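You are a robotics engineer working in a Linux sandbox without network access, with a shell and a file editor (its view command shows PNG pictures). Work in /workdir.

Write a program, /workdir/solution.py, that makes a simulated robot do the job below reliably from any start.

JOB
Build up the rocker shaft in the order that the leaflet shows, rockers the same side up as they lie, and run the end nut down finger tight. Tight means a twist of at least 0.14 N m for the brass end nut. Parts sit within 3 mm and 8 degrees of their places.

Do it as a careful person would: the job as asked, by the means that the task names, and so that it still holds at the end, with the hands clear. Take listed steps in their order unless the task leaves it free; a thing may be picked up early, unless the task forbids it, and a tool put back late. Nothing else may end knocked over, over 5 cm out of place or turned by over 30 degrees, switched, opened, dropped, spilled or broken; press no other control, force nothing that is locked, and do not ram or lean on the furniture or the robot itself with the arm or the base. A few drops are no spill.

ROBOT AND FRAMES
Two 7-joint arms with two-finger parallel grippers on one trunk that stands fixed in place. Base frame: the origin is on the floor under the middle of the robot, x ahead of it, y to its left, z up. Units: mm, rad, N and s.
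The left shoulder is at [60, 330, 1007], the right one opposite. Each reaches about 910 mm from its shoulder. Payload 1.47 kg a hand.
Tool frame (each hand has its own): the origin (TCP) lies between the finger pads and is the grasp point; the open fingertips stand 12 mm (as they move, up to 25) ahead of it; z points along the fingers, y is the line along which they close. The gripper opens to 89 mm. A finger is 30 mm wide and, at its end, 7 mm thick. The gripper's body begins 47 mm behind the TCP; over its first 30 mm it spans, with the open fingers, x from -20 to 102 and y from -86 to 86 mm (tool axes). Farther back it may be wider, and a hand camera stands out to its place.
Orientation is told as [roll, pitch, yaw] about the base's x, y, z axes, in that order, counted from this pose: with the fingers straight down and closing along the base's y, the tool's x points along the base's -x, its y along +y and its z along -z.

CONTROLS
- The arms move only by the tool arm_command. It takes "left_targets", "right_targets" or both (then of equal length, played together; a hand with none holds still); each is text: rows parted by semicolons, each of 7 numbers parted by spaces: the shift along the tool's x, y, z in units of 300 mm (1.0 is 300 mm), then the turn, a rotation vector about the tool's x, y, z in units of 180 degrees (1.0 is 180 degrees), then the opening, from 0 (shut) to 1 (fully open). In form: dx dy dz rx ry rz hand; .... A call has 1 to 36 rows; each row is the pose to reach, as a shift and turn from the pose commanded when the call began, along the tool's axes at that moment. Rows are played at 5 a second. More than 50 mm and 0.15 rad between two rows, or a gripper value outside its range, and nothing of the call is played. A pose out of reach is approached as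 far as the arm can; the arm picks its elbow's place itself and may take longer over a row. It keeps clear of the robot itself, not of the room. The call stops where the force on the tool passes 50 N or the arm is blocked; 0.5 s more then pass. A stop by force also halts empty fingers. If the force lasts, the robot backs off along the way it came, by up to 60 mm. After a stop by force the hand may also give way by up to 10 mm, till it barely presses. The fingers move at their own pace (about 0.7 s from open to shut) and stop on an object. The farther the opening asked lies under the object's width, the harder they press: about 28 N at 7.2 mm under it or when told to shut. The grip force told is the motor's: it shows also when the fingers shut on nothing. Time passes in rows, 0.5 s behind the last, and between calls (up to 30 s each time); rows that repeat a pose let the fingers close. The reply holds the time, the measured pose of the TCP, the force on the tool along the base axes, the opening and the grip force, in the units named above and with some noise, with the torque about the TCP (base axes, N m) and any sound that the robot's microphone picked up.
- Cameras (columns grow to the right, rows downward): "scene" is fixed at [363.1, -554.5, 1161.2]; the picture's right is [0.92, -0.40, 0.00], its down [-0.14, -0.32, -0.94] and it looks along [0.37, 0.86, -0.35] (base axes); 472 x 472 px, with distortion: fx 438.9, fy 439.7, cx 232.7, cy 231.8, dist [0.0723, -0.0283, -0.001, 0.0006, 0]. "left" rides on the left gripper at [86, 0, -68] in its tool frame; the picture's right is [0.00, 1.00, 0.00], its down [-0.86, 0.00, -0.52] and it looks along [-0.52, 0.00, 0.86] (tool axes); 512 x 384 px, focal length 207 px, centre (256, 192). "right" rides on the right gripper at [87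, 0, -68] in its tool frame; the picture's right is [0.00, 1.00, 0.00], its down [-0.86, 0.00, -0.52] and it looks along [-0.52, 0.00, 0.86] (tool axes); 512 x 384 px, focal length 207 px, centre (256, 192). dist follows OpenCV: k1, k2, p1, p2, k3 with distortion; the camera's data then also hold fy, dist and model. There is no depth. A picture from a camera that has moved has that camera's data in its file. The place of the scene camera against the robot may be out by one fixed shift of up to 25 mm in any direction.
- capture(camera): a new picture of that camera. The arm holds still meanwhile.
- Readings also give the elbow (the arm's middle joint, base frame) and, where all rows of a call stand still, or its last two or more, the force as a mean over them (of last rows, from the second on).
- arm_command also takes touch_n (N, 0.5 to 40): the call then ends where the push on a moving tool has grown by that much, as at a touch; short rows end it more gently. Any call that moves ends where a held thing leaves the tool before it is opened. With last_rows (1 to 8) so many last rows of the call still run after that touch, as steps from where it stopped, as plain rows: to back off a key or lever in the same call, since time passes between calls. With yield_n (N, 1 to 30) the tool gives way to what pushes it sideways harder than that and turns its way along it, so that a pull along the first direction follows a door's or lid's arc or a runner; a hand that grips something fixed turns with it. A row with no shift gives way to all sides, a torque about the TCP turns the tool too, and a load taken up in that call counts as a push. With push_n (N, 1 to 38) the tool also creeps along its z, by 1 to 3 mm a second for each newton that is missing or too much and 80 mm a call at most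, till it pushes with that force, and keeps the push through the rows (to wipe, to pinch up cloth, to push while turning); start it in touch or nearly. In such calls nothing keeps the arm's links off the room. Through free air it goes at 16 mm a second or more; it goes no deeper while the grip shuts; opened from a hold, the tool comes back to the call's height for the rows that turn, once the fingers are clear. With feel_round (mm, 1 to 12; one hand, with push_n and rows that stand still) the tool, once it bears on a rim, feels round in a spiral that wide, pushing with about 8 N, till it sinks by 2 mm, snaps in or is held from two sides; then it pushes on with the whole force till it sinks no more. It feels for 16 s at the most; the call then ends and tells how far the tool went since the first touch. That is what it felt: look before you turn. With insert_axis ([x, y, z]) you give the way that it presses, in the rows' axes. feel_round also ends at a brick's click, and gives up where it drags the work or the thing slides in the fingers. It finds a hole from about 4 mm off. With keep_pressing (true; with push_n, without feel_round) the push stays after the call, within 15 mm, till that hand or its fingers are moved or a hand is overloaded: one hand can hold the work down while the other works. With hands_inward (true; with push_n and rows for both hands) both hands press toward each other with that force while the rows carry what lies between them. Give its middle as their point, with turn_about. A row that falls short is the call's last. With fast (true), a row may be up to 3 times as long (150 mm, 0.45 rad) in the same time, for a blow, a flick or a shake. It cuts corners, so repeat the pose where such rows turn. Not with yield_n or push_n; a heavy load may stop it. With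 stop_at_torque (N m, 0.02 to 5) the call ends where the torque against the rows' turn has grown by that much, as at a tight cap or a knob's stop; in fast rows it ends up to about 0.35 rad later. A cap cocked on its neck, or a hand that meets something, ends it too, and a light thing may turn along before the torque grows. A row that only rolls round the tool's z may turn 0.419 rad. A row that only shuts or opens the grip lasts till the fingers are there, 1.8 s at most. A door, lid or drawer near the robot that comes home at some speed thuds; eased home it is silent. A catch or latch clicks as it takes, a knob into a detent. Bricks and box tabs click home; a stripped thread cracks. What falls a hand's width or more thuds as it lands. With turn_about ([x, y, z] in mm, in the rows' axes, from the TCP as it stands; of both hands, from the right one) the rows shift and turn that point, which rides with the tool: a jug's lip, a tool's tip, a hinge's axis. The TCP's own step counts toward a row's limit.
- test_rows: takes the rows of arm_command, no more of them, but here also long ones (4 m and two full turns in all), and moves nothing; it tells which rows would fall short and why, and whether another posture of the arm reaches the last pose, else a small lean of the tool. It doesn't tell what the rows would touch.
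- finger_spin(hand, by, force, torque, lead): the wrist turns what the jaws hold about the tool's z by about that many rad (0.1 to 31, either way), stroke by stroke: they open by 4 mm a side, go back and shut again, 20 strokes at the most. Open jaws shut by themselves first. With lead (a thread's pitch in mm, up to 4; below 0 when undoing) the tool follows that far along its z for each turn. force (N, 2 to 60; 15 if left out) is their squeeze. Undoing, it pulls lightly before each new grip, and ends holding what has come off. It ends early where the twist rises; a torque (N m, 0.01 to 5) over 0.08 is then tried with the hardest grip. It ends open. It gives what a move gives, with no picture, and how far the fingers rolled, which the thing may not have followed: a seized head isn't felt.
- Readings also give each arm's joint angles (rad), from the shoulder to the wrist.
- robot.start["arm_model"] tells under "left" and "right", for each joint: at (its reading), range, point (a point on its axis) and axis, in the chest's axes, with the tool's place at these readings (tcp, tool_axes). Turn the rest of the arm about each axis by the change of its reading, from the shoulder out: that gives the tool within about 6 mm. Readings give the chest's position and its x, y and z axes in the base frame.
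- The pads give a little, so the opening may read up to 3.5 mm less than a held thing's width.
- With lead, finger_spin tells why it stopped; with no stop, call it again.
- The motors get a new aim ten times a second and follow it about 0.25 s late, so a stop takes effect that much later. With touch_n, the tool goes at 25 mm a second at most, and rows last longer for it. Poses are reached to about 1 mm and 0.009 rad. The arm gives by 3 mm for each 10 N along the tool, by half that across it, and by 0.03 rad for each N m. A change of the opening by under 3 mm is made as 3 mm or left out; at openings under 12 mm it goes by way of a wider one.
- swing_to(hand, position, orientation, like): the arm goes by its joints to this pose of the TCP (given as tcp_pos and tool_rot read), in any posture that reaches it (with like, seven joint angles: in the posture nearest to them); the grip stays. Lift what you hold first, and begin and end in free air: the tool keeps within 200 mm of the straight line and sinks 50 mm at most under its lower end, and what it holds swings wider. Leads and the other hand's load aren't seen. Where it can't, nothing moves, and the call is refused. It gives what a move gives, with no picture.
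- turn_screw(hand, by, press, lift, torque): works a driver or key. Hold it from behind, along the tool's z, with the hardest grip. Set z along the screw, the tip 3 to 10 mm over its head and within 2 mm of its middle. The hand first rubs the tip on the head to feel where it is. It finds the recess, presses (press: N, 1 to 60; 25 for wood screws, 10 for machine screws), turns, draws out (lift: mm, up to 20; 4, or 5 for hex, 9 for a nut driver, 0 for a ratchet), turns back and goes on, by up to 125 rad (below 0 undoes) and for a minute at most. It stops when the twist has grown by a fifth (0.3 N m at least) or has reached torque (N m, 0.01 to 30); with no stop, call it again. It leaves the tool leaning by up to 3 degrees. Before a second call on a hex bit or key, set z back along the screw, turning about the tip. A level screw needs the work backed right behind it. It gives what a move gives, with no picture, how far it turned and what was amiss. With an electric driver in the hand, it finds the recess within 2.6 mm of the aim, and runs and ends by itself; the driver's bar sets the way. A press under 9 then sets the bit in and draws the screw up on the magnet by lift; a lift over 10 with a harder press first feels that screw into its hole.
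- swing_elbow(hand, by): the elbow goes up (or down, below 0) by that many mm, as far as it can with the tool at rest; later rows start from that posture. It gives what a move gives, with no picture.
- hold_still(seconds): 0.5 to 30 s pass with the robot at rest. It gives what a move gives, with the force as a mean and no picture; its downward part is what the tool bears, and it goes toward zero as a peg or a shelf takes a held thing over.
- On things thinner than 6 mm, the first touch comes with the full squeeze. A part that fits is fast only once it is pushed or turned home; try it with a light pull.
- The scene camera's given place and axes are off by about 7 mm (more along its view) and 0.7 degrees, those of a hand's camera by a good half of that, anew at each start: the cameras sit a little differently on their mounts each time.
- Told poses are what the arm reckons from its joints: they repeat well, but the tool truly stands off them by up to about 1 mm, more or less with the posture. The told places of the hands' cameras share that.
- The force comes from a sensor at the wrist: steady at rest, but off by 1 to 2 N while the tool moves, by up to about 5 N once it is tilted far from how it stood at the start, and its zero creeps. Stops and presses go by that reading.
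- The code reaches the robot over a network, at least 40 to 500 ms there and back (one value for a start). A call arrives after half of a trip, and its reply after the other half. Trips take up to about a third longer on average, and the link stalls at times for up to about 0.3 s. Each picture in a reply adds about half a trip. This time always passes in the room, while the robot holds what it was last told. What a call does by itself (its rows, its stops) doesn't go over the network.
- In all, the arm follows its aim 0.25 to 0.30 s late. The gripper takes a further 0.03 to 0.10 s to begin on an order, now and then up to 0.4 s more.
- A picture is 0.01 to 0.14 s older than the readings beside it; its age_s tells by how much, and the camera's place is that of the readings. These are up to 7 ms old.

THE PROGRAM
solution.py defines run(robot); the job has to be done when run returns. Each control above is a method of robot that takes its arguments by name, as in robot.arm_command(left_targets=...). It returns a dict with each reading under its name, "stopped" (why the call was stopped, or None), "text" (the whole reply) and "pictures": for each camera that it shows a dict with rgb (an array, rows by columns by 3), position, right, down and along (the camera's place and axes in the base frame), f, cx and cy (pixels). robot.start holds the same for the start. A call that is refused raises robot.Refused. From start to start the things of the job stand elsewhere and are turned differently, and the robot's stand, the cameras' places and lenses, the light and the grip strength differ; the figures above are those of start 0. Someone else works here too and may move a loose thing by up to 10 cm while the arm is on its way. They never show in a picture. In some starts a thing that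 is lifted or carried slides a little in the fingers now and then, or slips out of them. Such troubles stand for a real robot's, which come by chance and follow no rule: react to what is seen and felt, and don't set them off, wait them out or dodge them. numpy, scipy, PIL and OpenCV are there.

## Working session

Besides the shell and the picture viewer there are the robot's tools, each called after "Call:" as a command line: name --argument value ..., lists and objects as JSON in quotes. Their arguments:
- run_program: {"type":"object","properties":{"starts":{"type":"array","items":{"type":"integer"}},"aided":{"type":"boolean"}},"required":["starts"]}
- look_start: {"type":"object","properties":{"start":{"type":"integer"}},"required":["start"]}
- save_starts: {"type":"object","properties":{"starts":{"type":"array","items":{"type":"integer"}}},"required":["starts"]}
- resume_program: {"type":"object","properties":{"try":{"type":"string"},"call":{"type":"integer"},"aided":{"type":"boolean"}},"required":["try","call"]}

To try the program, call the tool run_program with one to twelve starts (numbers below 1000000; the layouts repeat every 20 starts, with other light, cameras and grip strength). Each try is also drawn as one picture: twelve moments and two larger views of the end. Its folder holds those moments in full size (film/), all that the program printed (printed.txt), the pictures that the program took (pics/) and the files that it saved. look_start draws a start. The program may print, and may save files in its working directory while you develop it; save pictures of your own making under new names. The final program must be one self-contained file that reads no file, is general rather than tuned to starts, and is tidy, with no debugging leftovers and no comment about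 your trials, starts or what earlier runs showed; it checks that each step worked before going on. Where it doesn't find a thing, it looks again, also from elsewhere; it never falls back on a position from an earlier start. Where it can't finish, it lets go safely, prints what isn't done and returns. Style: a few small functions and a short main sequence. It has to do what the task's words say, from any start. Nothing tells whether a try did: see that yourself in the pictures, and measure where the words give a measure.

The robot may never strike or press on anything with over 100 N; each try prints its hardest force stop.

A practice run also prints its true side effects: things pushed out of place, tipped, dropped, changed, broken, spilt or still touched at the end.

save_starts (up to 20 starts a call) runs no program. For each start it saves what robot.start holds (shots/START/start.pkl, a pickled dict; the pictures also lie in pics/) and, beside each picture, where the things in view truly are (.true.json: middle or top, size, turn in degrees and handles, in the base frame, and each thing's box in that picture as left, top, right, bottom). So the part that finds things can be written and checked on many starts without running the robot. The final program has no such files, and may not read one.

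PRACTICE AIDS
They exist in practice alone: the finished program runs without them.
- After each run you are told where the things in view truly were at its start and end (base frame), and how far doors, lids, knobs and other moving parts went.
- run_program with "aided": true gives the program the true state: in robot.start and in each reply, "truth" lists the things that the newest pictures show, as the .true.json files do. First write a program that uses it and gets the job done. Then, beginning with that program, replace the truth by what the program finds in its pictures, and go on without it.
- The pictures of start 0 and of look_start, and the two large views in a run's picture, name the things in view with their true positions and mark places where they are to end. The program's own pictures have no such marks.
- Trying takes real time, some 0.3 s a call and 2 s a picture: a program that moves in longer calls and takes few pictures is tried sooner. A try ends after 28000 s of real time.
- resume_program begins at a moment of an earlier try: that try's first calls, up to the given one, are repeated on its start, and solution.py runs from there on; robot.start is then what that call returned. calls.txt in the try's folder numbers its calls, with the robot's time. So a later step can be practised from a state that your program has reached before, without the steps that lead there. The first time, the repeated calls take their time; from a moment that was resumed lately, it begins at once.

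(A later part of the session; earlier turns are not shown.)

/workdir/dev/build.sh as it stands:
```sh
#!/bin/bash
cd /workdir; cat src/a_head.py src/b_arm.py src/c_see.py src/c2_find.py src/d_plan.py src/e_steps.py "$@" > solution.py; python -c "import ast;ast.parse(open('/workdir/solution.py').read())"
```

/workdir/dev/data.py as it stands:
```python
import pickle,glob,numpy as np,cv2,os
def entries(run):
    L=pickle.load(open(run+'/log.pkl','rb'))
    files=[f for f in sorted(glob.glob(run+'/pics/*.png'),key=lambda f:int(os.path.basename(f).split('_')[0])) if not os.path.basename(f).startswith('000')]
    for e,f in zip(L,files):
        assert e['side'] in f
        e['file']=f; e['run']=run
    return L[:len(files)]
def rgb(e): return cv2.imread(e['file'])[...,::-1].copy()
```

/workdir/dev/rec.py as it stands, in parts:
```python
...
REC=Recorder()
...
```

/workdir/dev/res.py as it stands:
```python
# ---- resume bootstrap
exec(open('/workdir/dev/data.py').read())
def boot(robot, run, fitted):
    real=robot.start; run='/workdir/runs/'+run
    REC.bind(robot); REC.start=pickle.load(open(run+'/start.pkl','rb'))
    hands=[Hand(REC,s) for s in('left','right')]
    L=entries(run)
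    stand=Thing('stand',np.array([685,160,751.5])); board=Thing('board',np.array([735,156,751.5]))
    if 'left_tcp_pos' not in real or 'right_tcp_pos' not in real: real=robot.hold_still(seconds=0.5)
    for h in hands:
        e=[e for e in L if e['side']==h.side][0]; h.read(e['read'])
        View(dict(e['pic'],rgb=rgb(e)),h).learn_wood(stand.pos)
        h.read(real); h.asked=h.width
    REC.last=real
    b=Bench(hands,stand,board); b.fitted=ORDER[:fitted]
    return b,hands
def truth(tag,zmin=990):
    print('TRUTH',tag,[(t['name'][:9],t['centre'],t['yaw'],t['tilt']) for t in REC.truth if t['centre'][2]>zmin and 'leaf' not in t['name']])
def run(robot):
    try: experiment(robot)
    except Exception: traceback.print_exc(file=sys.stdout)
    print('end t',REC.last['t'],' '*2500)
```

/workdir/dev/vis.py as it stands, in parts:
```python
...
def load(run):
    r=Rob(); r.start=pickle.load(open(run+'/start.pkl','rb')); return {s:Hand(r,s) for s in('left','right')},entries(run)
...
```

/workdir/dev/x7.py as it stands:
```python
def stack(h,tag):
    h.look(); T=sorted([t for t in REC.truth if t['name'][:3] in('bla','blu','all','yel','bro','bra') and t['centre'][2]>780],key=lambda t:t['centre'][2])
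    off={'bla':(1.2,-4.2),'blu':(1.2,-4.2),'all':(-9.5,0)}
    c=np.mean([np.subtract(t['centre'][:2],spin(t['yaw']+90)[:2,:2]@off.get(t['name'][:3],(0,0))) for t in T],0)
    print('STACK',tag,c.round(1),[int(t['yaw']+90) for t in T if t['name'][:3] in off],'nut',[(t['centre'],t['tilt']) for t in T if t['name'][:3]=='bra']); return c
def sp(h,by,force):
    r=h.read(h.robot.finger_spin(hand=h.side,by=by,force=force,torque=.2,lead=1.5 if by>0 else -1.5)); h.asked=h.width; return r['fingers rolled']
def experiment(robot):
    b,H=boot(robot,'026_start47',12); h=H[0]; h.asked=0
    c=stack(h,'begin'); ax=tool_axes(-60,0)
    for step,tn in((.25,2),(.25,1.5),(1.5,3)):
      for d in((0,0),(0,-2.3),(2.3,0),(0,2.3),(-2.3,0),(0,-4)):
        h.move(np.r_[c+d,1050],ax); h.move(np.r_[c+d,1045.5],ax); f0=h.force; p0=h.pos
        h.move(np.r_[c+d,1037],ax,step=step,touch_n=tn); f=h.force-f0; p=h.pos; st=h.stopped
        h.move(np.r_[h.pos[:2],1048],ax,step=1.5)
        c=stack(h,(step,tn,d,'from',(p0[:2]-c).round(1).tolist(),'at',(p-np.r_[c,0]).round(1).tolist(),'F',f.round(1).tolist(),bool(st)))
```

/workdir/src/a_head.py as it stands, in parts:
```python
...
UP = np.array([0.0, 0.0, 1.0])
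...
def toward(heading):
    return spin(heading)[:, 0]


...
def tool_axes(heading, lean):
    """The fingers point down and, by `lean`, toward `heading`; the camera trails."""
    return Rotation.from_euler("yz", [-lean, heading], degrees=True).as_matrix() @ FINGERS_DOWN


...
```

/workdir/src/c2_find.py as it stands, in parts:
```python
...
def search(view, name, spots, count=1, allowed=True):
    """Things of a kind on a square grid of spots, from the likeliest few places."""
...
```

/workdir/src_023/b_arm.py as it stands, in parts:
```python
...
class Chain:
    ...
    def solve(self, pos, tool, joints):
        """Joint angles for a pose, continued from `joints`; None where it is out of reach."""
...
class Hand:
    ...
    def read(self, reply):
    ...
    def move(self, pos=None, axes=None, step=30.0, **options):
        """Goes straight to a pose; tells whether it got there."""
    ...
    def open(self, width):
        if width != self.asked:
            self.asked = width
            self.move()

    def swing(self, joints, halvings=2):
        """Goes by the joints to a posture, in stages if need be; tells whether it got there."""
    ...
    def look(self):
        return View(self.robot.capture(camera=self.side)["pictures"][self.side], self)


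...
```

Call:
resume_program --try "026_start47" --call 342 --aided true

```text
start 47: the program ran to its end; ended at 794 s after 91 calls; force stops 0; side effects: wk nut is still touched; picture: runs/030_start47/film.png
truly, at the start (base frame, mm): black exhaust rocker middle [692.0, 405.0, 760.0], turned -82.0 degrees; alloy pedestal middle [700.0, 304.0, 762.0], turned -86.0 degrees; blue inlet rocker middle [767.0, -110.0, 760.0], turned -85.0 degrees; yellow spacer spring middle [620.0, -20.0, 767.0], turned -90.0 degrees; black exhaust rocker middle [621.0, 410.0, 760.0], turned -96.0 degrees; alloy pedestal middle [780.0, 311.0, 762.0], turned -95.0 degrees; blue inlet rocker middle [691.0, -105.0, 760.0], turned -98.0 degrees; yellow spacer spring middle [690.0, -20.0, 767.0], turned -90.0 degrees; black exhaust rocker middle [766.0, 410.0, 760.0], turned -94.0 degrees; alloy pedestal middle [620.0, 305.0, 762.0], turned -90.0 degrees; blue inlet rocker middle [622.0, -110.0, 760.0], turned -86.0 degrees; bronze thrust collar middle [765.0, -10.0, 757.0], turned -90.0 degrees; brass end nut middle [645.0, 45.0, 758.0], turned -90.0 degrees; rocker shaft stand middle [685.0, 160.0, 884.0], turned -90.0 degrees
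truly, at the end (base frame, mm): black exhaust rocker middle [687.0, 156.0, 868.0], turned -92.0 degrees; alloy pedestal middle [676.0, 161.0, 886.0], turned -92.0 degrees; blue inlet rocker middle [686.0, 156.0, 986.0], turned -108.0 degrees; yellow spacer spring middle [686.0, 161.0, 845.0], turned -90.0 degrees; black exhaust rocker middle [687.0, 157.0, 786.0], turned -92.0 degrees; alloy pedestal middle [676.0, 162.0, 968.0], turned -98.0 degrees; blue inlet rocker middle [687.0, 156.0, 904.0], turned -93.0 degrees; yellow spacer spring middle [686.0, 161.0, 927.0], turned -85.0 degrees; black exhaust rocker middle [687.0, 156.0, 950.0], turned -87.0 degrees; alloy pedestal middle [676.0, 161.0, 804.0], turned -90.0 degrees; blue inlet rocker middle [687.0, 156.0, 822.0], turned -91.0 degrees; bronze thrust collar middle [686.0, 161.0, 999.0], turned -114.0 degrees; brass end nut middle [686.0, 158.0, 1030.0], turned -90.0 degrees; rocker shaft stand middle [686.0, 161.0, 884.0], turned -90.0 degrees; rocker job board middle [735.0, 160.0, 752.0], turned -90.0 degrees; rocker shaft leaflet middle [1064.0, 216.0, 873.0], turned -79.0 degrees
```

```bash
cd /workdir; d=$(ls -dt runs/0* | head -1); echo $d; grep -E 'STACK|Error|heard|finge' $d/printed.txt | cut -c1-230
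```

```text
runs/030_start47
STACK begin [685.2 159.6] [-2, 1, -1, -1, 0, -2, -1, 0, -18] nut [([685.0, 158.0, 1032.0], 0)]
STACK (0.25, 2, (0, 0), 'from', [-0.2, 1.2], 'at', [0.1, 1.2, 1040.9], 'F', [0.2, 0.3, 0.6], True) [685.2 159.9] [-2, 1, -1, -1, 0, -2, -1, 0, -18] nut [([685.0, 162.0, 1028.0], 0)]
STACK (0.25, 2, (0, -2.3), 'from', [-0.6, -2.3], 'at', [0.5, -1.8, 1040.1], 'F', [0.7, 0.1, 0.0], True) [685.2 159.7] [-2, 1, -1, -1, 0, -2, -1, 0, -18] nut [([685.0, 159.0, 1029.0], 0)]
STACK (0.25, 2, (2.3, 0), 'from', [1.7, -0.2], 'at', [1.6, -0.3, 1041.4], 'F', [-1.7, -1.1, -3.3], True) [686.2 160.2] [-2, 1, 0, -1, 0, -2, 2, -6, -20] nut [([687.0, 161.0, 1030.0], 1)]
STACK (0.25, 2, (0, 2.3), 'from', [-0.3, 2.3], 'at', [-0.1, 2.4, 1040.5], 'F', [-0.3, 0.3, 0.8], True) [686.1 160.4] [-2, 1, 0, -1, 0, -2, 2, -6, -20] nut [([686.0, 164.0, 1029.0], 1)]
STACK (0.25, 2, (-2.3, 0), 'from', [-2.4, 0.2], 'at', [-2.0, 0.1, 1040.4], 'F', [-0.4, -0.2, 0.9], True) [685.8 160.3] [-2, 1, 0, -1, 0, -2, 2, -6, -20] nut [([683.0, 162.0, 1029.0], 1)]
STACK (0.25, 2, (0, -4), 'from', [-0.4, -3.8], 'at', [-0.5, -3.6, 1040.5], 'F', [-0.2, 0.0, 1.0], True) [686.  159.9] [-2, 1, 0, -1, 0, -2, 2, -6, -20] nut [([685.0, 157.0, 1029.0], 1)]
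STACK (0.25, 1.5, (0, 0), 'from', [0.2, -1.2], 'at', [0.3, -0.8, 1039.5], 'F', [0.7, 0.3, 0.1], True) [686.1 160.1] [-2, 1, 0, -1, 0, -2, 2, -6, -20] nut [([686.0, 160.0, 1029.0], 0)]
STACK (0.25, 1.5, (0, -2.3), 'from', [0.3, -2.3], 'at', [0.2, -1.9, 1041.1], 'F', [-0.4, 0.9, -0.7], True) [686.1 159.8] [-1, 1, 0, -1, 0, -2, 2, -5, -20] nut [([686.0, 160.0, 1029.0], 0)]
STACK (0.25, 1.5, (2.3, 0), 'from', [2.5, 0.2], 'at', [2.4, -0.1, 1040.4], 'F', [-0.4, -0.2, 0.6], True) [686.1 159.9] [-1, 1, 0, -1, 0, -2, 2, -5, -20] nut [([688.0, 161.0, 1029.0], 0)]
STACK (0.25, 1.5, (0, 2.3), 'from', [-0.1, 2.3], 'at', [-0.2, 2.3, 1040.6], 'F', [-0.3, 0.3, 0.4], True) [685.9 160.1] [-1, 1, 0, -1, 0, -2, 2, -5, -20] nut [([685.0, 164.0, 1029.0], 0)]
STACK (0.25, 1.5, (-2.3, 0), 'from', [-1.9, 0.7], 'at', [-2.0, 0.4, 1040.4], 'F', [0.0, 0.1, 0.2], True) [685.8 160. ] [-1, 1, 0, -1, 0, -2, 2, -5, -20] nut [([683.0, 162.0, 1029.0], 0)]
STACK (0.25, 1.5, (0, -4), 'from', [0.1, -4.7], 'at', [0.1, -4.6, 1040.3], 'F', [0.3, 0.3, 1.0], True) [686.  159.6] [-1, 1, 0, -1, 0, -2, 2, -5, -20] nut [([686.0, 157.0, 1029.0], 0)]
STACK (1.5, 3, (0, 0), 'from', [-0.1, 0.2], 'at', [0.3, -1.0, 1039.4], 'F', [3.2, -2.4, 0.1], True) [685.9 160.3] [-2, 0, 0, -2, -1, -3, 1, -7, -19] nut [([685.0, 162.0, 1029.0], 0)]
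STACK (1.5, 3, (0, -2.3), 'from', [-0.4, -0.9], 'at', [-0.1, -0.9, 1038.5], 'F', [1.3, -0.7, -2.2], True) [685.5 160.4] [-2, 0, 0, -2, -1, -3, 2, -5, -18] nut [([686.0, 161.0, 1032.0], 0)]
STACK (1.5, 3, (2.3, 0), 'from', [1.7, 0.3], 'at', [0.6, -0.9, 1038.5], 'F', [-3.7, -0.8, -1.5], True) [686.  160.8] [-2, 0, -1, -2, -2, -2, 3, -8, -18] nut [([688.0, 162.0, 1032.0], 1)]
STACK (1.5, 3, (0, 2.3), 'from', [-0.4, 2.2], 'at', [-0.2, 2.4, 1039.4], 'F', [-0.1, -0.5, 1.0], True) [685.8 160.9] [-2, 0, -1, -2, -2, -2, 3, -8, -18] nut [([686.0, 164.0, 1031.0], 0)]
STACK (1.5, 3, (-2.3, 0), 'from', [-1.7, -0.5], 'at', [-2.7, -0.4, 1039.3], 'F', [0.4, 0.4, 0.7], True) [685.6 160.7] [-2, 0, -1, -2, -2, -3, 3, -8, -18] nut [([683.0, 161.0, 1031.0], 0)]
STACK (1.5, 3, (0, -4), 'from', [0.2, -3.7], 'at', [0.5, -3.6, 1039.3], 'F', [0.0, -0.3, 0.7], True) [685.8 160.4] [-2, 0, -1, -2, -2, -3, 3, -8, -18] nut [([686.0, 158.0, 1030.0], 0)]
```

```bash
cd /workdir; python - <<'EOF'
s=open('dev/x6.py').read(); s=s[:s.index('def experiment')]
s=s.replace("print('STACK',tag,c.round(1),[int(t['yaw']+90) for t in T if t['name'][:3] in off],'nut',[(t['centre'],t['tilt']) for t in T if t['name'][:3]=='bra']); return c",
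 "Y=np.array([int(t['yaw']+90) for t in T if t['name'][:3] in off]); d=Y-PREV[0] if len(PREV) and len(Y)==len(PREV[0]) else Y; PREV[:]=[Y]\n    print('STACK',tag,c.round(1),'dyaw',d[[1,4,7]].tolist() if len(d)==9 else d,'max',abs(d).max(),'nut',[(np.subtract(t['centre'],np.r_[c,0]).round(0).tolist(),t['tilt']) for t in T if t['name'][:3]=='bra']); return c")
open('dev/x7.py','w').write('PREV=[]\n'+s+'''def experiment(robot):
    b,H=boot(robot,'026_start47',12); h=H[0]; h.asked=0
    c=stack(h,'begin')
    for d in((0,-1.8),(1.8,0),(0,1.8),(-1.8,0),(1.3,1.3),(-1.3,-1.3)):
      for step,tn,force in((1.5,3,20),(.25,1.5,20),(.25,1.5,5)):
        ax=tool_axes(-60,0)
        h.move(np.r_[c+d,1052],ax); h.move(np.r_[c+d,1045.5],ax); f0=h.force
        h.move(np.r_[c+d,1037],ax,step=step,touch_n=tn); f=h.force-f0; p=h.pos
        c=stack(h,('TOUCH',step,tn,force,'at',(p-np.r_[c,0]).round(1).tolist(),'F',f.round(1).tolist()))
        a=sp(h,7,force); c=stack(h,('  spin',round(a,1),(h.pos-np.r_[c,0]).round(1).tolist(),h.stopped))
        a=sp(h,-12,20); w=h.width; st=h.stopped
        if w>30: h.open(0)
        h.asked=0; ok=h.move(h.pos+12*UP,step=1,touch_n=4)
        c=stack(h,('     off',round(a,1),w,ok))
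        if h.width<20 or not ok: print('lost',st); return
        y=h.axes[:,1]; hd=np.degrees(np.arctan2(-y[0],y[1])); h.move(np.r_[c,1056],tool_axes(hd,0)); h.swing(h.chain.solve(np.r_[c,1056],ax,np.array([0.3,0.8,-0.1,0.7,0.0,1.7,2.3])))
''')
EOF
dev/build.sh dev/rec.py dev/res.py dev/x7.py
```

```text
(no output)
```

Call:
resume_program --try "026_start47" --call 342 --aided true

```text
start 47: the program ran to its end; ended at 719 s after 11 calls; force stops 0; side effects: wk nut is still touched; picture: runs/031_start47/film.png
truly, at the start (base frame, mm): black exhaust rocker middle [692.0, 405.0, 760.0], turned -82.0 degrees; alloy pedestal middle [700.0, 304.0, 762.0], turned -86.0 degrees; blue inlet rocker middle [767.0, -110.0, 760.0], turned -85.0 degrees; yellow spacer spring middle [620.0, -20.0, 767.0], turned -90.0 degrees; black exhaust rocker middle [621.0, 410.0, 760.0], turned -96.0 degrees; alloy pedestal middle [780.0, 311.0, 762.0], turned -95.0 degrees; blue inlet rocker middle [691.0, -105.0, 760.0], turned -98.0 degrees; yellow spacer spring middle [690.0, -20.0, 767.0], turned -90.0 degrees; black exhaust rocker middle [766.0, 410.0, 760.0], turned -94.0 degrees; alloy pedestal middle [620.0, 305.0, 762.0], turned -90.0 degrees; blue inlet rocker middle [622.0, -110.0, 760.0], turned -86.0 degrees; bronze thrust collar middle [765.0, -10.0, 757.0], turned -90.0 degrees; brass end nut middle [645.0, 45.0, 758.0], turned -90.0 degrees; rocker shaft stand middle [685.0, 160.0, 884.0], turned -90.0 degrees
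truly, at the end (base frame, mm): black exhaust rocker middle [686.0, 156.0, 868.0], turned -91.0 degrees; alloy pedestal middle [676.0, 160.0, 886.0], turned -90.0 degrees; blue inlet rocker middle [685.0, 155.0, 986.0], turned -107.0 degrees; yellow spacer spring middle [686.0, 159.0, 845.0], turned -90.0 degrees; black exhaust rocker middle [686.0, 156.0, 786.0], turned -92.0 degrees; alloy pedestal middle [675.0, 160.0, 968.0], turned -90.0 degrees; blue inlet rocker middle [686.0, 156.0, 904.0], turned -92.0 degrees; yellow spacer spring middle [686.0, 159.0, 927.0], turned -89.0 degrees; black exhaust rocker middle [686.0, 156.0, 950.0], turned -91.0 degrees; alloy pedestal middle [676.0, 160.0, 804.0], turned -89.0 degrees; blue inlet rocker middle [687.0, 155.0, 822.0], turned -91.0 degrees; bronze thrust collar middle [685.0, 160.0, 999.0], turned -104.0 degrees; brass end nut middle [685.0, 160.0, 1021.0], turned -59.0 degrees; rocker shaft stand middle [685.0, 160.0, 884.0], turned -90.0 degrees; rocker job board middle [735.0, 160.0, 752.0], turned -90.0 degrees; rocker shaft leaflet middle [1064.0, 216.0, 873.0], turned -79.0 degrees
```

```bash
cd /workdir; d=$(ls -dt runs/0* | head -1); echo $d; grep -E 'STACK|Error|heard|lost' $d/printed.txt | sed "s/STACK //; s/'//g" | cut -c1-170
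```

```text
runs/031_start47
begin [685.2 159.6] dyaw [1, 0, 0] max 18 nut [([-0.0, -2.0, 1032.0], 0)]
(TOUCH, 1.5, 3, 20, at, [0.3, -0.9, 1039.9], F, [0.7, 0.3, 0.4]) [685.2 159.9] dyaw [0, 0, 0] max 1 nut [([-0.0, 0.0, 1021.0], 0)]
(  spin, 7.0, [-0.4, -0.2, 1038.7], None) [685.2 159.9] dyaw [0, 0, 0] max 0 nut [([-0.0, 0.0, 1019.0], 0)]
(     off, -7.6, 39.1, False) [685.2 159.8] dyaw [0, 0, 0] max 0 nut [([-0.0, 0.0, 1021.0], 0)]
lost the twist at the wrist rose to the torque asked for
```

```bash
cd /workdir; grep -E '^   #' runs/031_start47/printed.txt | tail -5 | cut -c1-260; python - <<'EOF'
s=open('dev/x7.py').read()
a=s.index("        a=sp(h,-12,20)"); b=s.index("        c=stack(h,('     off'")
s=s[:a]+'''        ok=False
        for k in range(4):
            r=h.read(h.robot.finger_spin(hand='left',by=-9 if k==0 else -2,force=30,torque=.5,lead=-1.5)); a=r['fingers rolled']; w=h.width; st=h.stopped; h.asked=w
            if w>30: h.open(0)
            h.asked=0; ok=h.move(h.pos+10*UP,step=.5,touch_n=6)
            if ok: break
'''+s[b:]
open('dev/x7.py','w').write(s)
EOF
dev/build.sh dev/rec.py dev/res.py dev/x7.py
```

```text
   #7 experiment>stack picture
   #8 t716 experiment>sp l finge p[684.5, 159.5, 1040.7] w39.1 F[-0.4, -0.7, 0.0] q[0.2, 0.7, 0.2, 0.8, -0.1, 1.6, -0.2] the twist at the wrist rose to the torque asked for 
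   #9 t717 experiment>open l arm_c p[684.5, 159.5, 1040.7] w26.1 F[-0.1, -0.9, 0.2] q[0.2, 0.7, 0.2, 0.8, -0.1, 1.6, -0.2]  
   #10 t719 experiment l arm_c p[684.6, 159.6, 1041.1] w26.1 F[0.6, -0.6, 0.4] q[0.2, 0.7, 0.2, 0.8, -0.1, 1.6, -0.2] stopped in row 4 (left hand): the force on the tool changed by as much as was asked; the commanded pose now lies on the row's line, as far alo
   #11 experiment>stack picture
```

Call:
resume_program --try "026_start47" --call 342 --aided true

```text
start 47: the program ran to its end; ended at 1860 s after 204 calls; force stops 0; side effects: wk nut is still touched; picture: runs/032_start47/film.png
truly, at the start (base frame, mm): black exhaust rocker middle [692.0, 405.0, 760.0], turned -82.0 degrees; alloy pedestal middle [700.0, 304.0, 762.0], turned -86.0 degrees; blue inlet rocker middle [767.0, -110.0, 760.0], turned -85.0 degrees; yellow spacer spring middle [620.0, -20.0, 767.0], turned -90.0 degrees; black exhaust rocker middle [621.0, 410.0, 760.0], turned -96.0 degrees; alloy pedestal middle [780.0, 311.0, 762.0], turned -95.0 degrees; blue inlet rocker middle [691.0, -105.0, 760.0], turned -98.0 degrees; yellow spacer spring middle [690.0, -20.0, 767.0], turned -90.0 degrees; black exhaust rocker middle [766.0, 410.0, 760.0], turned -94.0 degrees; alloy pedestal middle [620.0, 305.0, 762.0], turned -90.0 degrees; blue inlet rocker middle [622.0, -110.0, 760.0], turned -86.0 degrees; bronze thrust collar middle [765.0, -10.0, 757.0], turned -90.0 degrees; brass end nut middle [645.0, 45.0, 758.0], turned -90.0 degrees; rocker shaft stand middle [685.0, 160.0, 884.0], turned -90.0 degrees
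truly, at the end (base frame, mm): black exhaust rocker middle [689.0, 158.0, 868.0], turned -91.0 degrees; alloy pedestal middle [678.0, 162.0, 886.0], turned -88.0 degrees; blue inlet rocker middle [689.0, 158.0, 986.0], turned -99.0 degrees; yellow spacer spring middle [688.0, 162.0, 845.0], turned -91.0 degrees; black exhaust rocker middle [689.0, 158.0, 786.0], turned -92.0 degrees; alloy pedestal middle [678.0, 162.0, 968.0], turned -88.0 degrees; blue inlet rocker middle [689.0, 158.0, 904.0], turned -92.0 degrees; yellow spacer spring middle [688.0, 162.0, 927.0], turned -91.0 degrees; black exhaust rocker middle [689.0, 158.0, 950.0], turned -87.0 degrees; alloy pedestal middle [678.0, 162.0, 804.0], turned -89.0 degrees; blue inlet rocker middle [689.0, 158.0, 822.0], turned -91.0 degrees; bronze thrust collar middle [688.0, 162.0, 999.0], turned -96.0 degrees; brass end nut middle [688.0, 162.0, 1029.0], turned -151.0 degrees; rocker shaft stand middle [688.0, 163.0, 884.0], turned -91.0 degrees; rocker job board middle [735.0, 160.0, 752.0], turned -90.0 degrees; rocker shaft leaflet middle [1064.0, 216.0, 873.0], turned -79.0 degrees
```

```bash
cd /workdir; d=$(ls -dt runs/0* | head -1); echo $d; grep -E 'STACK|Error|heard|lost' $d/printed.txt | sed "s/STACK //; s/'//g" | cut -c1-170
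```

```text
runs/032_start47
begin [685.2 159.6] dyaw [1, 0, 0] max 18 nut [([-0.0, -2.0, 1032.0], 0)]
(TOUCH, 1.5, 3, 20, at, [0.3, -0.9, 1039.9], F, [0.7, 0.3, 0.4]) [685.2 159.9] dyaw [0, 0, 0] max 1 nut [([-0.0, 0.0, 1021.0], 0)]
(  spin, 7.0, [-0.4, -0.2, 1038.7], None) [685.2 159.9] dyaw [0, 0, 0] max 0 nut [([-0.0, 0.0, 1019.0], 0)]
(     off, -7.5, 26.1, np.True_) [685.3 159.9] dyaw [0, 0, 0] max 0 nut [([1.0, 0.0, 1036.0], 0)]
(TOUCH, 0.25, 1.5, 20, at, [-0.1, -1.7, 1041.4], F, [0.5, -0.2, -1.0]) [684.9 158.6] dyaw [0, 3, 3] max 3 nut [([1.0, -1.0, 1023.0], 0)]
(  spin, 7.0, [-0.5, 0.7, 1037.2], None) [684.8 158.5] dyaw [0, 0, 2] max 2 nut [([0.0, 1.0, 1019.0], 0)]
(     off, -7.5, 26.1, np.True_) [684.8 158.5] dyaw [0, 0, 0] max 0 nut [([0.0, 1.0, 1037.0], 1)]
(TOUCH, 0.25, 1.5, 5, at, [-0.0, -0.3, 1039.7], F, [-1.2, 2.2, -0.2]) [684.8 158.3] dyaw [0, 2, 3] max 5 nut [([0.0, -0.0, 1022.0], 1)]
(  spin, 7.0, [-0.2, -0.5, 1036.7], None) [684.8 158.2] dyaw [0, 0, 0] max 0 nut [([0.0, -0.0, 1019.0], 0)]
(     off, -7.5, 26.1, np.True_) [684.8 158.2] dyaw [0, 0, 0] max 0 nut [([0.0, -0.0, 1036.0], 0)]
(TOUCH, 1.5, 3, 20, at, [0.5, 0.5, 1038.4], F, [-4.4, 1.1, -2.4]) [685.6 158.4] dyaw [1, 1, 2] max 2 nut [([0.0, 1.0, 1021.0], 0)]
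(  spin, 7.0, [-0.1, -0.5, 1036.8], None) [685.9 158.3] dyaw [0, 0, 0] max 0 nut [([0.0, -0.0, 1019.0], 0)]
(     off, -9.0, 26.4, np.True_) [685.9 158.2] dyaw [0, 0, 1] max 2 nut [([0.0, -0.0, 1036.0], 0)]
(TOUCH, 0.25, 1.5, 20, at, [1.8, -0.3, 1038.2], F, [-0.3, 0.0, 0.8]) [686.  158.2] dyaw [0, 0, 0] max 0 nut [([2.0, -0.0, 1022.0], 1)]
(  spin, 7.0, [0.6, -0.2, 1035.4], None) [687.1 158.4] dyaw [0, 2, 4] max 4 nut [([-0.0, 1.0, 1019.0], 0)]
(     off, -7.5, 26.1, np.True_) [687.1 158.4] dyaw [0, 0, 0] max 0 nut [([-0.0, 1.0, 1036.0], 0)]
(TOUCH, 0.25, 1.5, 5, at, [0.4, -0.3, 1036.6], F, [-1.4, 1.1, -2.8]) [687.9 158.4] dyaw [0, -1, 1] max 3 nut [([0.0, 1.0, 1021.0], 0)]
(  spin, 7.0, [-0.3, 0.2, 1035.3], None) [688.3 158.4] dyaw [0, 0, 0] max 0 nut [([-0.0, 1.0, 1019.0], 0)]
(     off, -9.0, 26.1, np.True_) [688.3 158.3] dyaw [0, 0, 0] max 0 nut [([-0.0, -0.0, 1036.0], 0)]
(TOUCH, 1.5, 3, 20, at, [0.0, -0.4, 1036.1], F, [2.3, -2.0, -1.7]) [688.5 159.2] dyaw [0, -1, -4] max 4 nut [([-0.0, -0.0, 1021.0], 0)]
(  spin, 7.0, [-0.8, 0.1, 1034.7], None) [688.5 159.3] dyaw [0, 0, 0] max 0 nut [([-0.0, -0.0, 1019.0], 0)]
(     off, -7.5, 26.1, np.True_) [688.6 159.3] dyaw [0, 0, 0] max 0 nut [([0.0, -0.0, 1036.0], 0)]
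(TOUCH, 0.25, 1.5, 20, at, [0.2, 1.8, 1036.9], F, [-0.1, -0.3, -0.5]) [688.6 159.5] dyaw [0, 0, 0] max 0 nut [([0.0, 2.0, 1022.0], 0)]
(  spin, 7.0, [-0.5, -0.3, 1033.8], None) [688.6 159.8] dyaw [0, -1, -1] max 2 nut [([-1.0, 0.0, 1019.0], 0)]
(     off, -9.0, 26.1, np.True_) [688.6 159.7] dyaw [0, 0, 0] max 0 nut [([-1.0, -1.0, 1036.0], 0)]
(TOUCH, 0.25, 1.5, 5, at, [-0.1, 0.7, 1035.9], F, [0.2, -0.4, -0.5]) [688.7 160.3] dyaw [0, -1, -5] max 7 nut [([0.0, 1.0, 1023.0], 1)]
(  spin, 7.0, [-1.7, 1.3, 1036.8], None) [688.5 159.6] dyaw [1, 1, 3] max 3 nut [([-0.0, 3.0, 1017.0], 31)]
(     off, -7.5, 26.4, np.True_) [688.6 159.5] dyaw [0, 0, 0] max 0 nut [([0.0, 1.0, 1036.0], 0)]
(TOUCH, 1.5, 3, 20, at, [-0.8, 0.4, 1038.9], F, [2.7, 0.9, -0.2]) [688.4 159.3] dyaw [0, 1, 2] max 2 nut [([-0.0, 1.0, 1021.0], 0)]
(  spin, 7.0, [-0.4, 0.4, 1037.8], None) [687.9 159.3] dyaw [0, 0, 0] max 0 nut [([0.0, 1.0, 1019.0], 0)]
(     off, -7.5, 26.1, np.True_) [687.9 159.3] dyaw [0, 0, 0] max 0 nut [([0.0, -0.0, 1036.0], 0)]
(TOUCH, 0.25, 1.5, 20, at, [-1.2, 0.5, 1041.7], F, [-0.4, 0.0, -0.2]) [687.7 159.4] dyaw [0, 0, 0] max 2 nut [([-1.0, 1.0, 1023.0], 0)]
(  spin, 7.0, [-3.7, 3.6, 1041.0], None) [686.5 160. ] dyaw [0, -2, -4] max 8 nut [([0.0, 0.0, 1021.0], 0)]
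(     off, -4.4, 26.1, np.True_) [686.4 159.9] dyaw [0, 0, 0] max 0 nut [([-0.0, -1.0, 1036.0], 1)]
(TOUCH, 0.25, 1.5, 5, at, [-1.9, -0.3, 1042.3], F, [-0.1, -0.2, 0.2]) [686.1 160.2] dyaw [0, 0, 0] max 0 nut [([-3.0, 3.0, 1022.0], 1)]
(  spin, 7.0, [-0.9, 0.5, 1038.9], None) [686.  160.9] dyaw [0, 0, 0] max 4 nut [([-0.0, 0.0, 1019.0], 0)]
(     off, -9.0, 39.1, np.True_) [686.1 161. ] dyaw [0, 0, 0] max 0 nut [([1.0, 0.0, 1031.0], 0)]
(TOUCH, 1.5, 3, 20, at, [1.5, 1.2, 1042.4], F, [0.2, -0.3, 0.3]) [686.1 161.1] dyaw [0, 0, 0] max 0 nut [([1.0, 2.0, 1022.0], 1)]
(  spin, 7.0, [-0.3, 0.2, 1040.0], None) [686.9 161.4] dyaw [-1, -2, -3] max 3 nut [([0.0, -0.0, 1020.0], 0)]
(     off, -9.0, 39.1, np.True_) [686.8 161.4] dyaw [0, 0, 0] max 0 nut [([-1.0, 1.0, 1030.0], 0)]
(TOUCH, 0.25, 1.5, 20, at, [0.2, 0.3, 1043.5], F, [-2.0, 0.3, 1.4]) [687.4 161.9] dyaw [0, 0, 1] max 4 nut [([-0.0, 0.0, 1021.0], 0)]
(  spin, 7.0, [-0.3, -0.3, 1041.8], None) [687.4 162.1] dyaw [0, 0, 0] max 0 nut [([-0.0, -0.0, 1019.0], 0)]
(     off, -7.5, 26.1, np.True_) [687.5 162.1] dyaw [0, 0, 0] max 0 nut [([1.0, -0.0, 1036.0], 0)]
(TOUCH, 0.25, 1.5, 5, at, [1.6, 1.6, 1044.3], F, [0.1, -0.2, 0.8]) [687.5 162.2] dyaw [0, 0, 0] max 0 nut [([1.0, 2.0, 1022.0], 1)]
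(  spin, 7.0, [0.6, 0.6, 1042.0], None) [688.7 162.9] dyaw [-1, -1, -3] max 3 nut [([-1.0, 0.0, 1019.0], 0)]
(     off, -7.5, 26.1, np.True_) [688.8 163. ] dyaw [0, 0, 0] max 0 nut [([0.0, -0.0, 1036.0], 1)]
(TOUCH, 1.5, 3, 20, at, [-0.6, -0.9, 1043.7], F, [0.6, -0.3, -0.6]) [688.6 162.9] dyaw [0, 0, 0] max 1 nut [([-1.0, 0.0, 1021.0], 0)]
(  spin, 7.0, [-0.7, -0.8, 1042.1], None) [688.6 162.8] dyaw [0, 0, 0] max 0 nut [([-1.0, 0.0, 1019.0], 0)]
(     off, -9.0, 39.1, np.True_) [688.6 162.9] dyaw [0, 0, 0] max 0 nut [([-1.0, 0.0, 1030.0], 0)]
(TOUCH, 0.25, 1.5, 20, at, [-0.3, -1.1, 1044.7], F, [-1.8, -0.2, 0.3]) [688.3 162.5] dyaw [0, 0, 0] max 1 nut [([-0.0, 0.0, 1021.0], 0)]
(  spin, 7.0, [-0.3, -0.8, 1042.7], None) [688.3 162.6] dyaw [0, 0, 0] max 0 nut [([-0.0, 0.0, 1019.0], 0)]
(     off, -9.0, 39.1, np.True_) [688.3 162.5] dyaw [0, 0, 0] max 1 nut [([-0.0, 0.0, 1031.0], 0)]
(TOUCH, 0.25, 1.5, 5, at, [-0.8, -0.0, 1046.7], F, [-1.5, -0.8, -1.4]) [687.9 162.2] dyaw [0, 1, 0] max 1 nut [([0.0, 1.0, 1021.0], 0)]
(  spin, 7.0, [-0.1, -0.0, 1045.2], None) [687.9 162.2] dyaw [0, 0, 0] max 0 nut [([0.0, 1.0, 1019.0], 0)]
(     off, -7.5, 39.7, np.True_) [687.9 162.2] dyaw [0, 0, 0] max 0 nut [([0.0, 1.0, 1031.0], 0)]
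```

```bash
cd /workdir; cat > dev/n2.py <<'EOF'
import glob,re,numpy as np,pickle
rows=[]
for run in sorted(glob.glob('runs/02[0-6]*')):
    txt=open(run+'/printed.txt').read().split('\n')
    P=lambda l:np.array(eval(re.search(r' p(\[.*?\])',l)[1]))
    sp=[P(l) for l in txt if 'screw l finge' in l]; mv=[P(l) for l in txt if 'run_down l arm_c' in l]
    if len(sp)<3: continue
    L=pickle.load(open(run+'/log.pkl','rb'))
    e=[e for e in L if e['who'].endswith('bring_over_shaft')][-1]; n=[t for t in e['truth'] if t['name'][:3]=='bra']
    inhand=np.subtract(n[0]['centre'],e['read']['left_tcp_pos']) if n else np.zeros(3)
    S=np.mean(sp,0)[:2]; A=np.mean(mv[1:],0)[:2]
    rows.append(np.r_[A-S,mv[0][:2]-A,inhand[:2],S]); print(run[5:].ljust(13),'aim-spin',(A-S).round(1),'touch-aim',(mv[0][:2]-A).round(1),'inhand',inhand.round(1),'spin',S.round(1))
print(np.mean(rows,0).round(2),np.std(rows,0).round(2))
EOF
python dev/n2.py | tail -27
```

```text
020_start9    aim-spin [ 0.9 -0.1] touch-aim [-0.6 -0.1] inhand [  0.    0.1 -21.2] spin [686.1 160.1]
023_start12   aim-spin [0.2 0.3] touch-aim [ 0.3 -0.6] inhand [ -0.4   1.1 -18.8] spin [685.2 159.2]
023_start24   aim-spin [-0.   0.1] touch-aim [ 0.2 -0.1] inhand [ -1.   -1.1 -20.1] spin [686.2 161.2]
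023_start28   aim-spin [ 1.7 -0.5] touch-aim [-0.8 -0.4] inhand [ -1.4   0.1 -20.3] spin [686.1 159.8]
023_start29   aim-spin [ 0.3 -1.8] touch-aim [0.4 0.3] inhand [ -1.2   0.8 -21.4] spin [685.3 159.7]
023_start3    aim-spin [-1.1 -1.1] touch-aim [1.2 0.9] inhand [ -0.4   0.2 -19.6] spin [684.8 159.8]
023_start30   aim-spin [-0.3 -0.3] touch-aim [0.1 0.2] inhand [  0.    0.5 -18.8] spin [685.  159.4]
023_start31   aim-spin [-0.5  0.6] touch-aim [-0.1  0.2] inhand [  0.2  -0.2 -19. ] spin [685.2 159.8]
023_start33   aim-spin [-0.1 -0.2] touch-aim [ 0.3 -0.1] inhand [  0.4   0.4 -20.8] spin [685.6 159.6]
023_start34   aim-spin [0.6 0.8] touch-aim [-1.1 -0.3] inhand [  0.   -0.5 -19.8] spin [685.9 160. ]
023_start35   aim-spin [-0.1  0.9] touch-aim [ 0.6 -0.5] inhand [ -0.2  -1.  -20.2] spin [684.5 160.2]
023_start36   aim-spin [-0.1 -0.2] touch-aim [-0.7  0.5] inhand [  0.6  -0.9 -20.2] spin [685.7 160.3]
023_start37   aim-spin [ 0.3 -0.6] touch-aim [0.3 0.3] inhand [ -1.1  -1.3 -22. ] spin [684.6 160. ]
024_start38   aim-spin [-0.1 -0.2] touch-aim [0.3 0.1] inhand [  0.2   0.5 -20.3] spin [685.5 159.9]
024_start39   aim-spin [ 1.5 -0.6] touch-aim [-0.9  0. ] inhand [ -0.6  -0.5 -19.3] spin [686.2 159.5]
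024_start40   aim-spin [0.7 1.2] touch-aim [-0.6 -1. ] inhand [  0.   -0.5 -20.8] spin [685.1 159.9]
024_start42   aim-spin [ 0.5 -1. ] touch-aim [ 0.3 -0.2] inhand [ -0.4  -1.5 -20.1] spin [684.6 161.2]
024_start43   aim-spin [ 1.  -1.3] touch-aim [-0.2  0.3] inhand [  0.3   0.6 -20.8] spin [685.  158.9]
026_start43   aim-spin [0.9 0.2] touch-aim [-0.7 -0. ] inhand [  0.1  -0.5 -20.4] spin [685.  158.9]
026_start44   aim-spin [-0.8  0.8] touch-aim [ 0.5 -1. ] inhand [  0.7  -1.  -19.8] spin [685.2 160.3]
026_start45   aim-spin [-0.2 -0.7] touch-aim [0.3 0.2] inhand [ -0.7   0.4 -19.8] spin [686.3 160. ]
026_start46   aim-spin [ 0.4 -0.1] touch-aim [ 0.  -0.4] inhand [  0.    0.2 -20.3] spin [685.  160.4]
026_start47   aim-spin [1.  0.7] touch-aim [-0.3  0.7] inhand [ -0.3   1.8 -19.7] spin [684.4 157.1]
026_start48   aim-spin [-0.3  0.1] touch-aim [-0.   0.6] inhand [ -0.3   0.  -19.6] spin [685.3 159.5]
026_start517  aim-spin [0.3 0.9] touch-aim [-0.4 -0.4] inhand [ -0.1  -0.3 -20. ] spin [685.2 159.7]
[ 2.7000e-01 -8.0000e-02 -6.0000e-02 -2.0000e-02 -2.2000e-01 -1.0000e-01
  6.8532e+02  1.5978e+02] [0.66 0.74 0.54 0.47 0.53 0.78 0.55 0.78]
```

```bash
cd /workdir; python - <<'EOF'
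s=open('dev/x7.py').read()
a=s.index("    for d in((0,-1.8)"); b=s.index("        a=sp(h,7,force)")
s=s[:a]+'''    for r in(1.3,2.0,2.7):
      for way in(10,100,190,280,55):
        d=r*toward(way)[:2]; force=20; ax=tool_axes(-60,0)
        h.move(np.r_[c+d,1056],ax); h.look(); n=[t for t in REC.truth if t['name'][:3]=='bra'][0]; low=1022+h.pos[2]-n['centre'][2]; inh=np.subtract(n['centre'][:2],h.pos[:2])
        h.move(np.r_[c+d,low+2],ax,step=1.5,touch_n=3); p=h.pos; st=h.stopped; h.open(31); h.move(np.r_[c+d,low],ax)
        c=stack(h,('DROP',r,'at',(p-np.r_[c,low]).round(1).tolist(),'inh',inh.round(1).tolist(),bool(st)))
'''+s[b:]
s=s.replace("c=stack(h,('     off',round(a,1),w,ok))","c=stack(h,('     off',round(a,1),w,bool(ok)))").replace("sp(h,7,force)","sp(h,5,force)").replace("by=-9 if","by=-7 if")
open('dev/x8.py','w').write(s)
EOF
dev/build.sh dev/rec.py dev/res.py dev/x8.py
```

```text
(no output)
```

Call:
resume_program --try "026_start47" --call 342 --aided true

```text
start 47: the program ran to its end; ended at 683 s after 14 calls; force stops 0; side effects: wk nut is still touched; picture: runs/033_start47/film.png
truly, at the start (base frame, mm): black exhaust rocker middle [692.0, 405.0, 760.0], turned -82.0 degrees; alloy pedestal middle [700.0, 304.0, 762.0], turned -86.0 degrees; blue inlet rocker middle [767.0, -110.0, 760.0], turned -85.0 degrees; yellow spacer spring middle [620.0, -20.0, 767.0], turned -90.0 degrees; black exhaust rocker middle [621.0, 410.0, 760.0], turned -96.0 degrees; alloy pedestal middle [780.0, 311.0, 762.0], turned -95.0 degrees; blue inlet rocker middle [691.0, -105.0, 760.0], turned -98.0 degrees; yellow spacer spring middle [690.0, -20.0, 767.0], turned -90.0 degrees; black exhaust rocker middle [766.0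, 410.0, 760.0], turned -94.0 degrees; alloy pedestal middle [620.0, 305.0, 762.0], turned -90.0 degrees; blue inlet rocker middle [622.0, -110.0, 760.0], turned -86.0 degrees; bronze thrust collar middle [765.0, -10.0, 757.0], turned -90.0 degrees; brass end nut middle [645.0, 45.0, 758.0], turned -90.0 degrees; rocker shaft stand middle [685.0, 160.0, 884.0], turned -90.0 degrees
truly, at the end (base frame, mm): black exhaust rocker middle [686.0, 156.0, 868.0], turned -91.0 degrees; alloy pedestal middle [676.0, 160.0, 886.0], turned -90.0 degrees; blue inlet rocker middle [685.0, 155.0, 986.0], turned -108.0 degrees; yellow spacer spring middle [686.0, 159.0, 845.0], turned -90.0 degrees; black exhaust rocker middle [686.0, 156.0, 786.0], turned -92.0 degrees; alloy pedestal middle [675.0, 160.0, 968.0], turned -90.0 degrees; blue inlet rocker middle [686.0, 156.0, 904.0], turned -92.0 degrees; yellow spacer spring middle [686.0, 159.0, 927.0], turned -89.0 degrees; black exhaust rocker middle [686.0, 156.0, 950.0], turned -91.0 degrees; alloy pedestal middle [676.0, 160.0, 804.0], turned -89.0 degrees; blue inlet rocker middle [687.0, 155.0, 822.0], turned -91.0 degrees; bronze thrust collar middle [685.0, 160.0, 999.0], turned -106.0 degrees; brass end nut middle [686.0, 159.0, 1033.0], turned -90.0 degrees; rocker shaft stand middle [685.0, 160.0, 884.0], turned -90.0 degrees; rocker job board middle [735.0, 160.0, 752.0], turned -90.0 degrees; rocker shaft leaflet middle [1064.0, 216.0, 873.0], turned -79.0 degrees
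```

```bash
cd /workdir; d=$(ls -dt runs/0* | head -1); echo $d; grep -E 'STACK|Error|heard|lost' $d/printed.txt | grep -v -E 'off.*max 0' | sed "s/STACK //; s/'//g" | cut -c1-170
```

```text
runs/033_start47
begin [685.2 159.6] dyaw [1, 0, 0] max 18 nut [([-0.0, -2.0, 1032.0], 0)]
(DROP, 1.3, at, [1.1, 1.7, 2.6], inh, [-0.2, 1.6], False) [685.2 159.7] dyaw [0, 0, 0] max 0 nut [([-0.0, 0.0, 1021.0], 0)]
(  spin, 5.0, [-1.7, 0.2, 1043.0], None) [685.2 159.8] dyaw [0, 0, 0] max 0 nut [([-0.0, 0.0, 1020.0], 0)]
TypeError: unsupported operand type(s) for *: dict and float
```

```bash
cd /workdir; sed -i 's/for r in(1.3,2.0,2.7)/for rad in(1.5,2.3,3.0)/; s/d=r\*toward/d=rad*toward/; s/(.DROP.,r,/("DROP",rad,/' dev/x8.py; grep -n 'rad' dev/x8.py | cut -c1-120; dev/build.sh dev/rec.py dev/res.py dev/x8.py
```

```text
13:    for rad in(1.5,2.3,3.0):
15:        d=rad*toward(way)[:2]; force=20; ax=tool_axes(-60,0)
18:        c=stack(h,("DROP",rad,'at',(p-np.r_[c,low]).round(1).tolist(),'inh',inh.round(1).tolist(),bool(st)))
```

Call:
resume_program --try "026_start47" --call 342 --aided true

```text
start 47: the program ran to its end; ended at 901 s after 66 calls; force stops 0; side effects: none; picture: runs/034_start47/film.png
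truly, at the start (base frame, mm): black exhaust rocker middle [692.0, 405.0, 760.0], turned -82.0 degrees; alloy pedestal middle [700.0, 304.0, 762.0], turned -86.0 degrees; blue inlet rocker middle [767.0, -110.0, 760.0], turned -85.0 degrees; yellow spacer spring middle [620.0, -20.0, 767.0], turned -90.0 degrees; black exhaust rocker middle [621.0, 410.0, 760.0], turned -96.0 degrees; alloy pedestal middle [780.0, 311.0, 762.0], turned -95.0 degrees; blue inlet rocker middle [691.0, -105.0, 760.0], turned -98.0 degrees; yellow spacer spring middle [690.0, -20.0, 767.0], turned -90.0 degrees; black exhaust rocker middle [766.0, 410.0, 760.0], turned -94.0 degrees; alloy pedestal middle [620.0, 305.0, 762.0], turned -90.0 degrees; blue inlet rocker middle [622.0, -110.0, 760.0], turned -86.0 degrees; bronze thrust collar middle [765.0, -10.0, 757.0], turned -90.0 degrees; brass end nut middle [645.0, 45.0, 758.0], turned -90.0 degrees; rocker shaft stand middle [685.0, 160.0, 884.0], turned -90.0 degrees
truly, at the end (base frame, mm): black exhaust rocker middle [686.0, 156.0, 868.0], turned -91.0 degrees; alloy pedestal middle [676.0, 160.0, 886.0], turned -90.0 degrees; blue inlet rocker middle [685.0, 155.0, 986.0], turned -107.0 degrees; yellow spacer spring middle [686.0, 159.0, 845.0], turned -90.0 degrees; black exhaust rocker middle [686.0, 156.0, 786.0], turned -92.0 degrees; alloy pedestal middle [676.0, 160.0, 968.0], turned -89.0 degrees; blue inlet rocker middle [686.0, 156.0, 904.0], turned -93.0 degrees; yellow spacer spring middle [686.0, 159.0, 927.0], turned -89.0 degrees; black exhaust rocker middle [686.0, 156.0, 950.0], turned -92.0 degrees; alloy pedestal middle [676.0, 160.0, 804.0], turned -89.0 degrees; blue inlet rocker middle [687.0,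 155.0, 822.0], turned -91.0 degrees; bronze thrust collar middle [685.0, 160.0, 999.0], turned -105.0 degrees; brass end nut middle [685.0, 160.0, 1021.0], turned -93.0 degrees; rocker shaft stand middle [685.0, 160.0, 884.0], turned -90.0 degrees; rocker job board middle [735.0, 160.0, 752.0], turned -90.0 degrees; rocker shaft leaflet middle [1064.0, 216.0, 873.0], turned -79.0 degrees
```

```bash
cd /workdir; d=$(ls -dt runs/0* | head -1); echo $d; grep -E 'STACK|Error|heard|lost' $d/printed.txt | grep -v -E 'off.*max 0' | sed "s/STACK //; s/'//g" | cut -c1-170
```

```text
runs/034_start47
begin [685.2 159.6] dyaw [1, 0, 0] max 18 nut [([-0.0, -2.0, 1032.0], 0)]
(DROP, 1.5, at, [1.9, 0.0, 1.0], inh, [-0.3, 2.2], False) [685.2 159.8] dyaw [0, 0, 0] max 0 nut [([-0.0, 0.0, 1021.0], 0)]
(  spin, 5.0, [-0.9, 0.8, 1040.3], None) [685.2 159.8] dyaw [0, 0, 0] max 0 nut [([-0.0, 0.0, 1020.0], 0)]
(DROP, 1.5, at, [-0.1, 1.2, 2.5], inh, [0.4, 0.6], False) [685.3 159.9] dyaw [0, 0, 0] max 1 nut [([-0.0, 0.0, 1021.0], 0)]
(  spin, 5.0, [-1.0, -0.6, 1042.2], None) [685.3 159.9] dyaw [0, 0, 0] max 0 nut [([-0.0, 0.0, 1020.0], 0)]
(DROP, 1.5, at, [-1.0, -0.1, 2.4], inh, [0.0, 0.8], False) [685.3 159.8] dyaw [0, 0, 0] max 0 nut [([-0.0, 0.0, 1021.0], 0)]
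(  spin, 5.0, [-1.0, -0.2, 1044.9], None) [685.3 159.7] dyaw [0, 0, 0] max 0 nut [([-0.0, 0.0, 1020.0], 0)]
(DROP, 1.5, at, [0.6, -0.9, 2.5], inh, [0.9, 0.5], False) [685.3 159.7] dyaw [0, 0, 0] max 0 nut [([-0.0, 0.0, 1021.0], 0)]
(  spin, 5.0, [0.8, 0.2, 1046.4], None) [685.3 159.8] dyaw [0, 0, 0] max 0 nut [([-0.0, 0.0, 1020.0], 0)]
(DROP, 1.5, at, [1.1, 1.0, 2.2], inh, [-0.1, 0.8], False) [685.3 159.8] dyaw [0, 0, 1] max 1 nut [([-0.0, 0.0, 1021.0], 0)]
(  spin, 0.0, [1.1, 0.7, 1050.3], the grip shut on nothing) [685.3 159.8] dyaw [0, 0, 0] max 0 nut [([-0.0, 0.0, 1021.0], 0)]
lost the jaws are shut, and hold nothing
```

```bash
cd /workdir; sed -i 's/for rad in(1.5,2.3,3.0)/for rad in(2.2,3.0)/; s/h.open(31); h.move(np.r_\[c+d,low\],ax)/h.open(31); h.move(np.r_[c+d,1041],ax)/' dev/x8.py; grep -c 1041 dev/x8.py; dev/build.sh dev/rec.py dev/res.py dev/x8.py
```

```text
1
```

Call:
resume_program --try "026_start47" --call 342 --aided true

```text
start 47: the program ran to its end; ended at 673 s after 12 calls; force stops 0; side effects: none; picture: runs/035_start47/film.png
truly, at the start (base frame, mm): black exhaust rocker middle [692.0, 405.0, 760.0], turned -82.0 degrees; alloy pedestal middle [700.0, 304.0, 762.0], turned -86.0 degrees; blue inlet rocker middle [767.0, -110.0, 760.0], turned -85.0 degrees; yellow spacer spring middle [620.0, -20.0, 767.0], turned -90.0 degrees; black exhaust rocker middle [621.0, 410.0, 760.0], turned -96.0 degrees; alloy pedestal middle [780.0, 311.0, 762.0], turned -95.0 degrees; blue inlet rocker middle [691.0, -105.0, 760.0], turned -98.0 degrees; yellow spacer spring middle [690.0, -20.0, 767.0], turned -90.0 degrees; black exhaust rocker middle [766.0, 410.0, 760.0], turned -94.0 degrees; alloy pedestal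 middle [620.0, 305.0, 762.0], turned -90.0 degrees; blue inlet rocker middle [622.0, -110.0, 760.0], turned -86.0 degrees; bronze thrust collar middle [765.0, -10.0, 757.0], turned -90.0 degrees; brass end nut middle [645.0, 45.0, 758.0], turned -90.0 degrees; rocker shaft stand middle [685.0, 160.0, 884.0], turned -90.0 degrees
truly, at the end (base frame, mm): black exhaust rocker middle [686.0, 156.0, 868.0], turned -91.0 degrees; alloy pedestal middle [676.0, 160.0, 886.0], turned -90.0 degrees; blue inlet rocker middle [685.0, 155.0, 986.0], turned -108.0 degrees; yellow spacer spring middle [686.0, 159.0, 845.0], turned -90.0 degrees; black exhaust rocker middle [686.0, 156.0, 786.0], turned -92.0 degrees; alloy pedestal middle [675.0, 160.0, 968.0], turned -90.0 degrees; blue inlet rocker middle [686.0, 156.0, 904.0], turned -92.0 degrees; yellow spacer spring middle [686.0, 159.0, 927.0], turned -89.0 degrees; black exhaust rocker middle [686.0, 156.0, 950.0], turned -91.0 degrees; alloy pedestal middle [676.0, 160.0, 804.0], turned -89.0 degrees; blue inlet rocker middle [687.0, 155.0, 822.0], turned -91.0 degrees; bronze thrust collar middle [685.0, 160.0, 999.0], turned -106.0 degrees; brass end nut middle [660.0, -120.0, 765.0], turned -86.0 degrees; rocker shaft stand middle [685.0, 160.0, 884.0], turned -90.0 degrees; rocker job board middle [735.0, 160.0, 752.0], turned -90.0 degrees; rocker shaft leaflet middle [1064.0, 216.0, 873.0], turned -79.0 degrees
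```

```bash
cd /workdir; d=$(ls -dt runs/0* | head -1); echo $d; grep -E 'STACK|Error|heard|lost' $d/printed.txt | grep -v -E 'off.*max 0' | sed "s/STACK //; s/'//g" | cut -c1-170
```

```text
runs/035_start47
begin [685.2 159.6] dyaw [1, 0, 0] max 18 nut [([-0.0, -2.0, 1032.0], 0)]
(DROP, 2.2, at, [2.2, 1.7, 2.0], inh, [-0.5, 1.5], False) [685.2 160.4] dyaw [0, 0, 0] max 0 nut [([-0.0, 8.0, 1017.0], 41)]
(  spin, 5.0, [-1.0, -4.1, 1046.5], None) [684.8 159.4] dyaw [0, 0, 0] max 0 nut [([-6.0, -4.0, 1017.0], 41)]
   #10 t668 experiment l finge p[684.7, 156.3, 1047.1] w0.0 F[-0.2, -0.9, 0.4] q[0.1, 0.8, 0.5, 0.7, -0.3, 1.7, -2.5] the jaws are shut, and hold nothing [heard: thud]
lost the jaws are shut, and hold nothing
```

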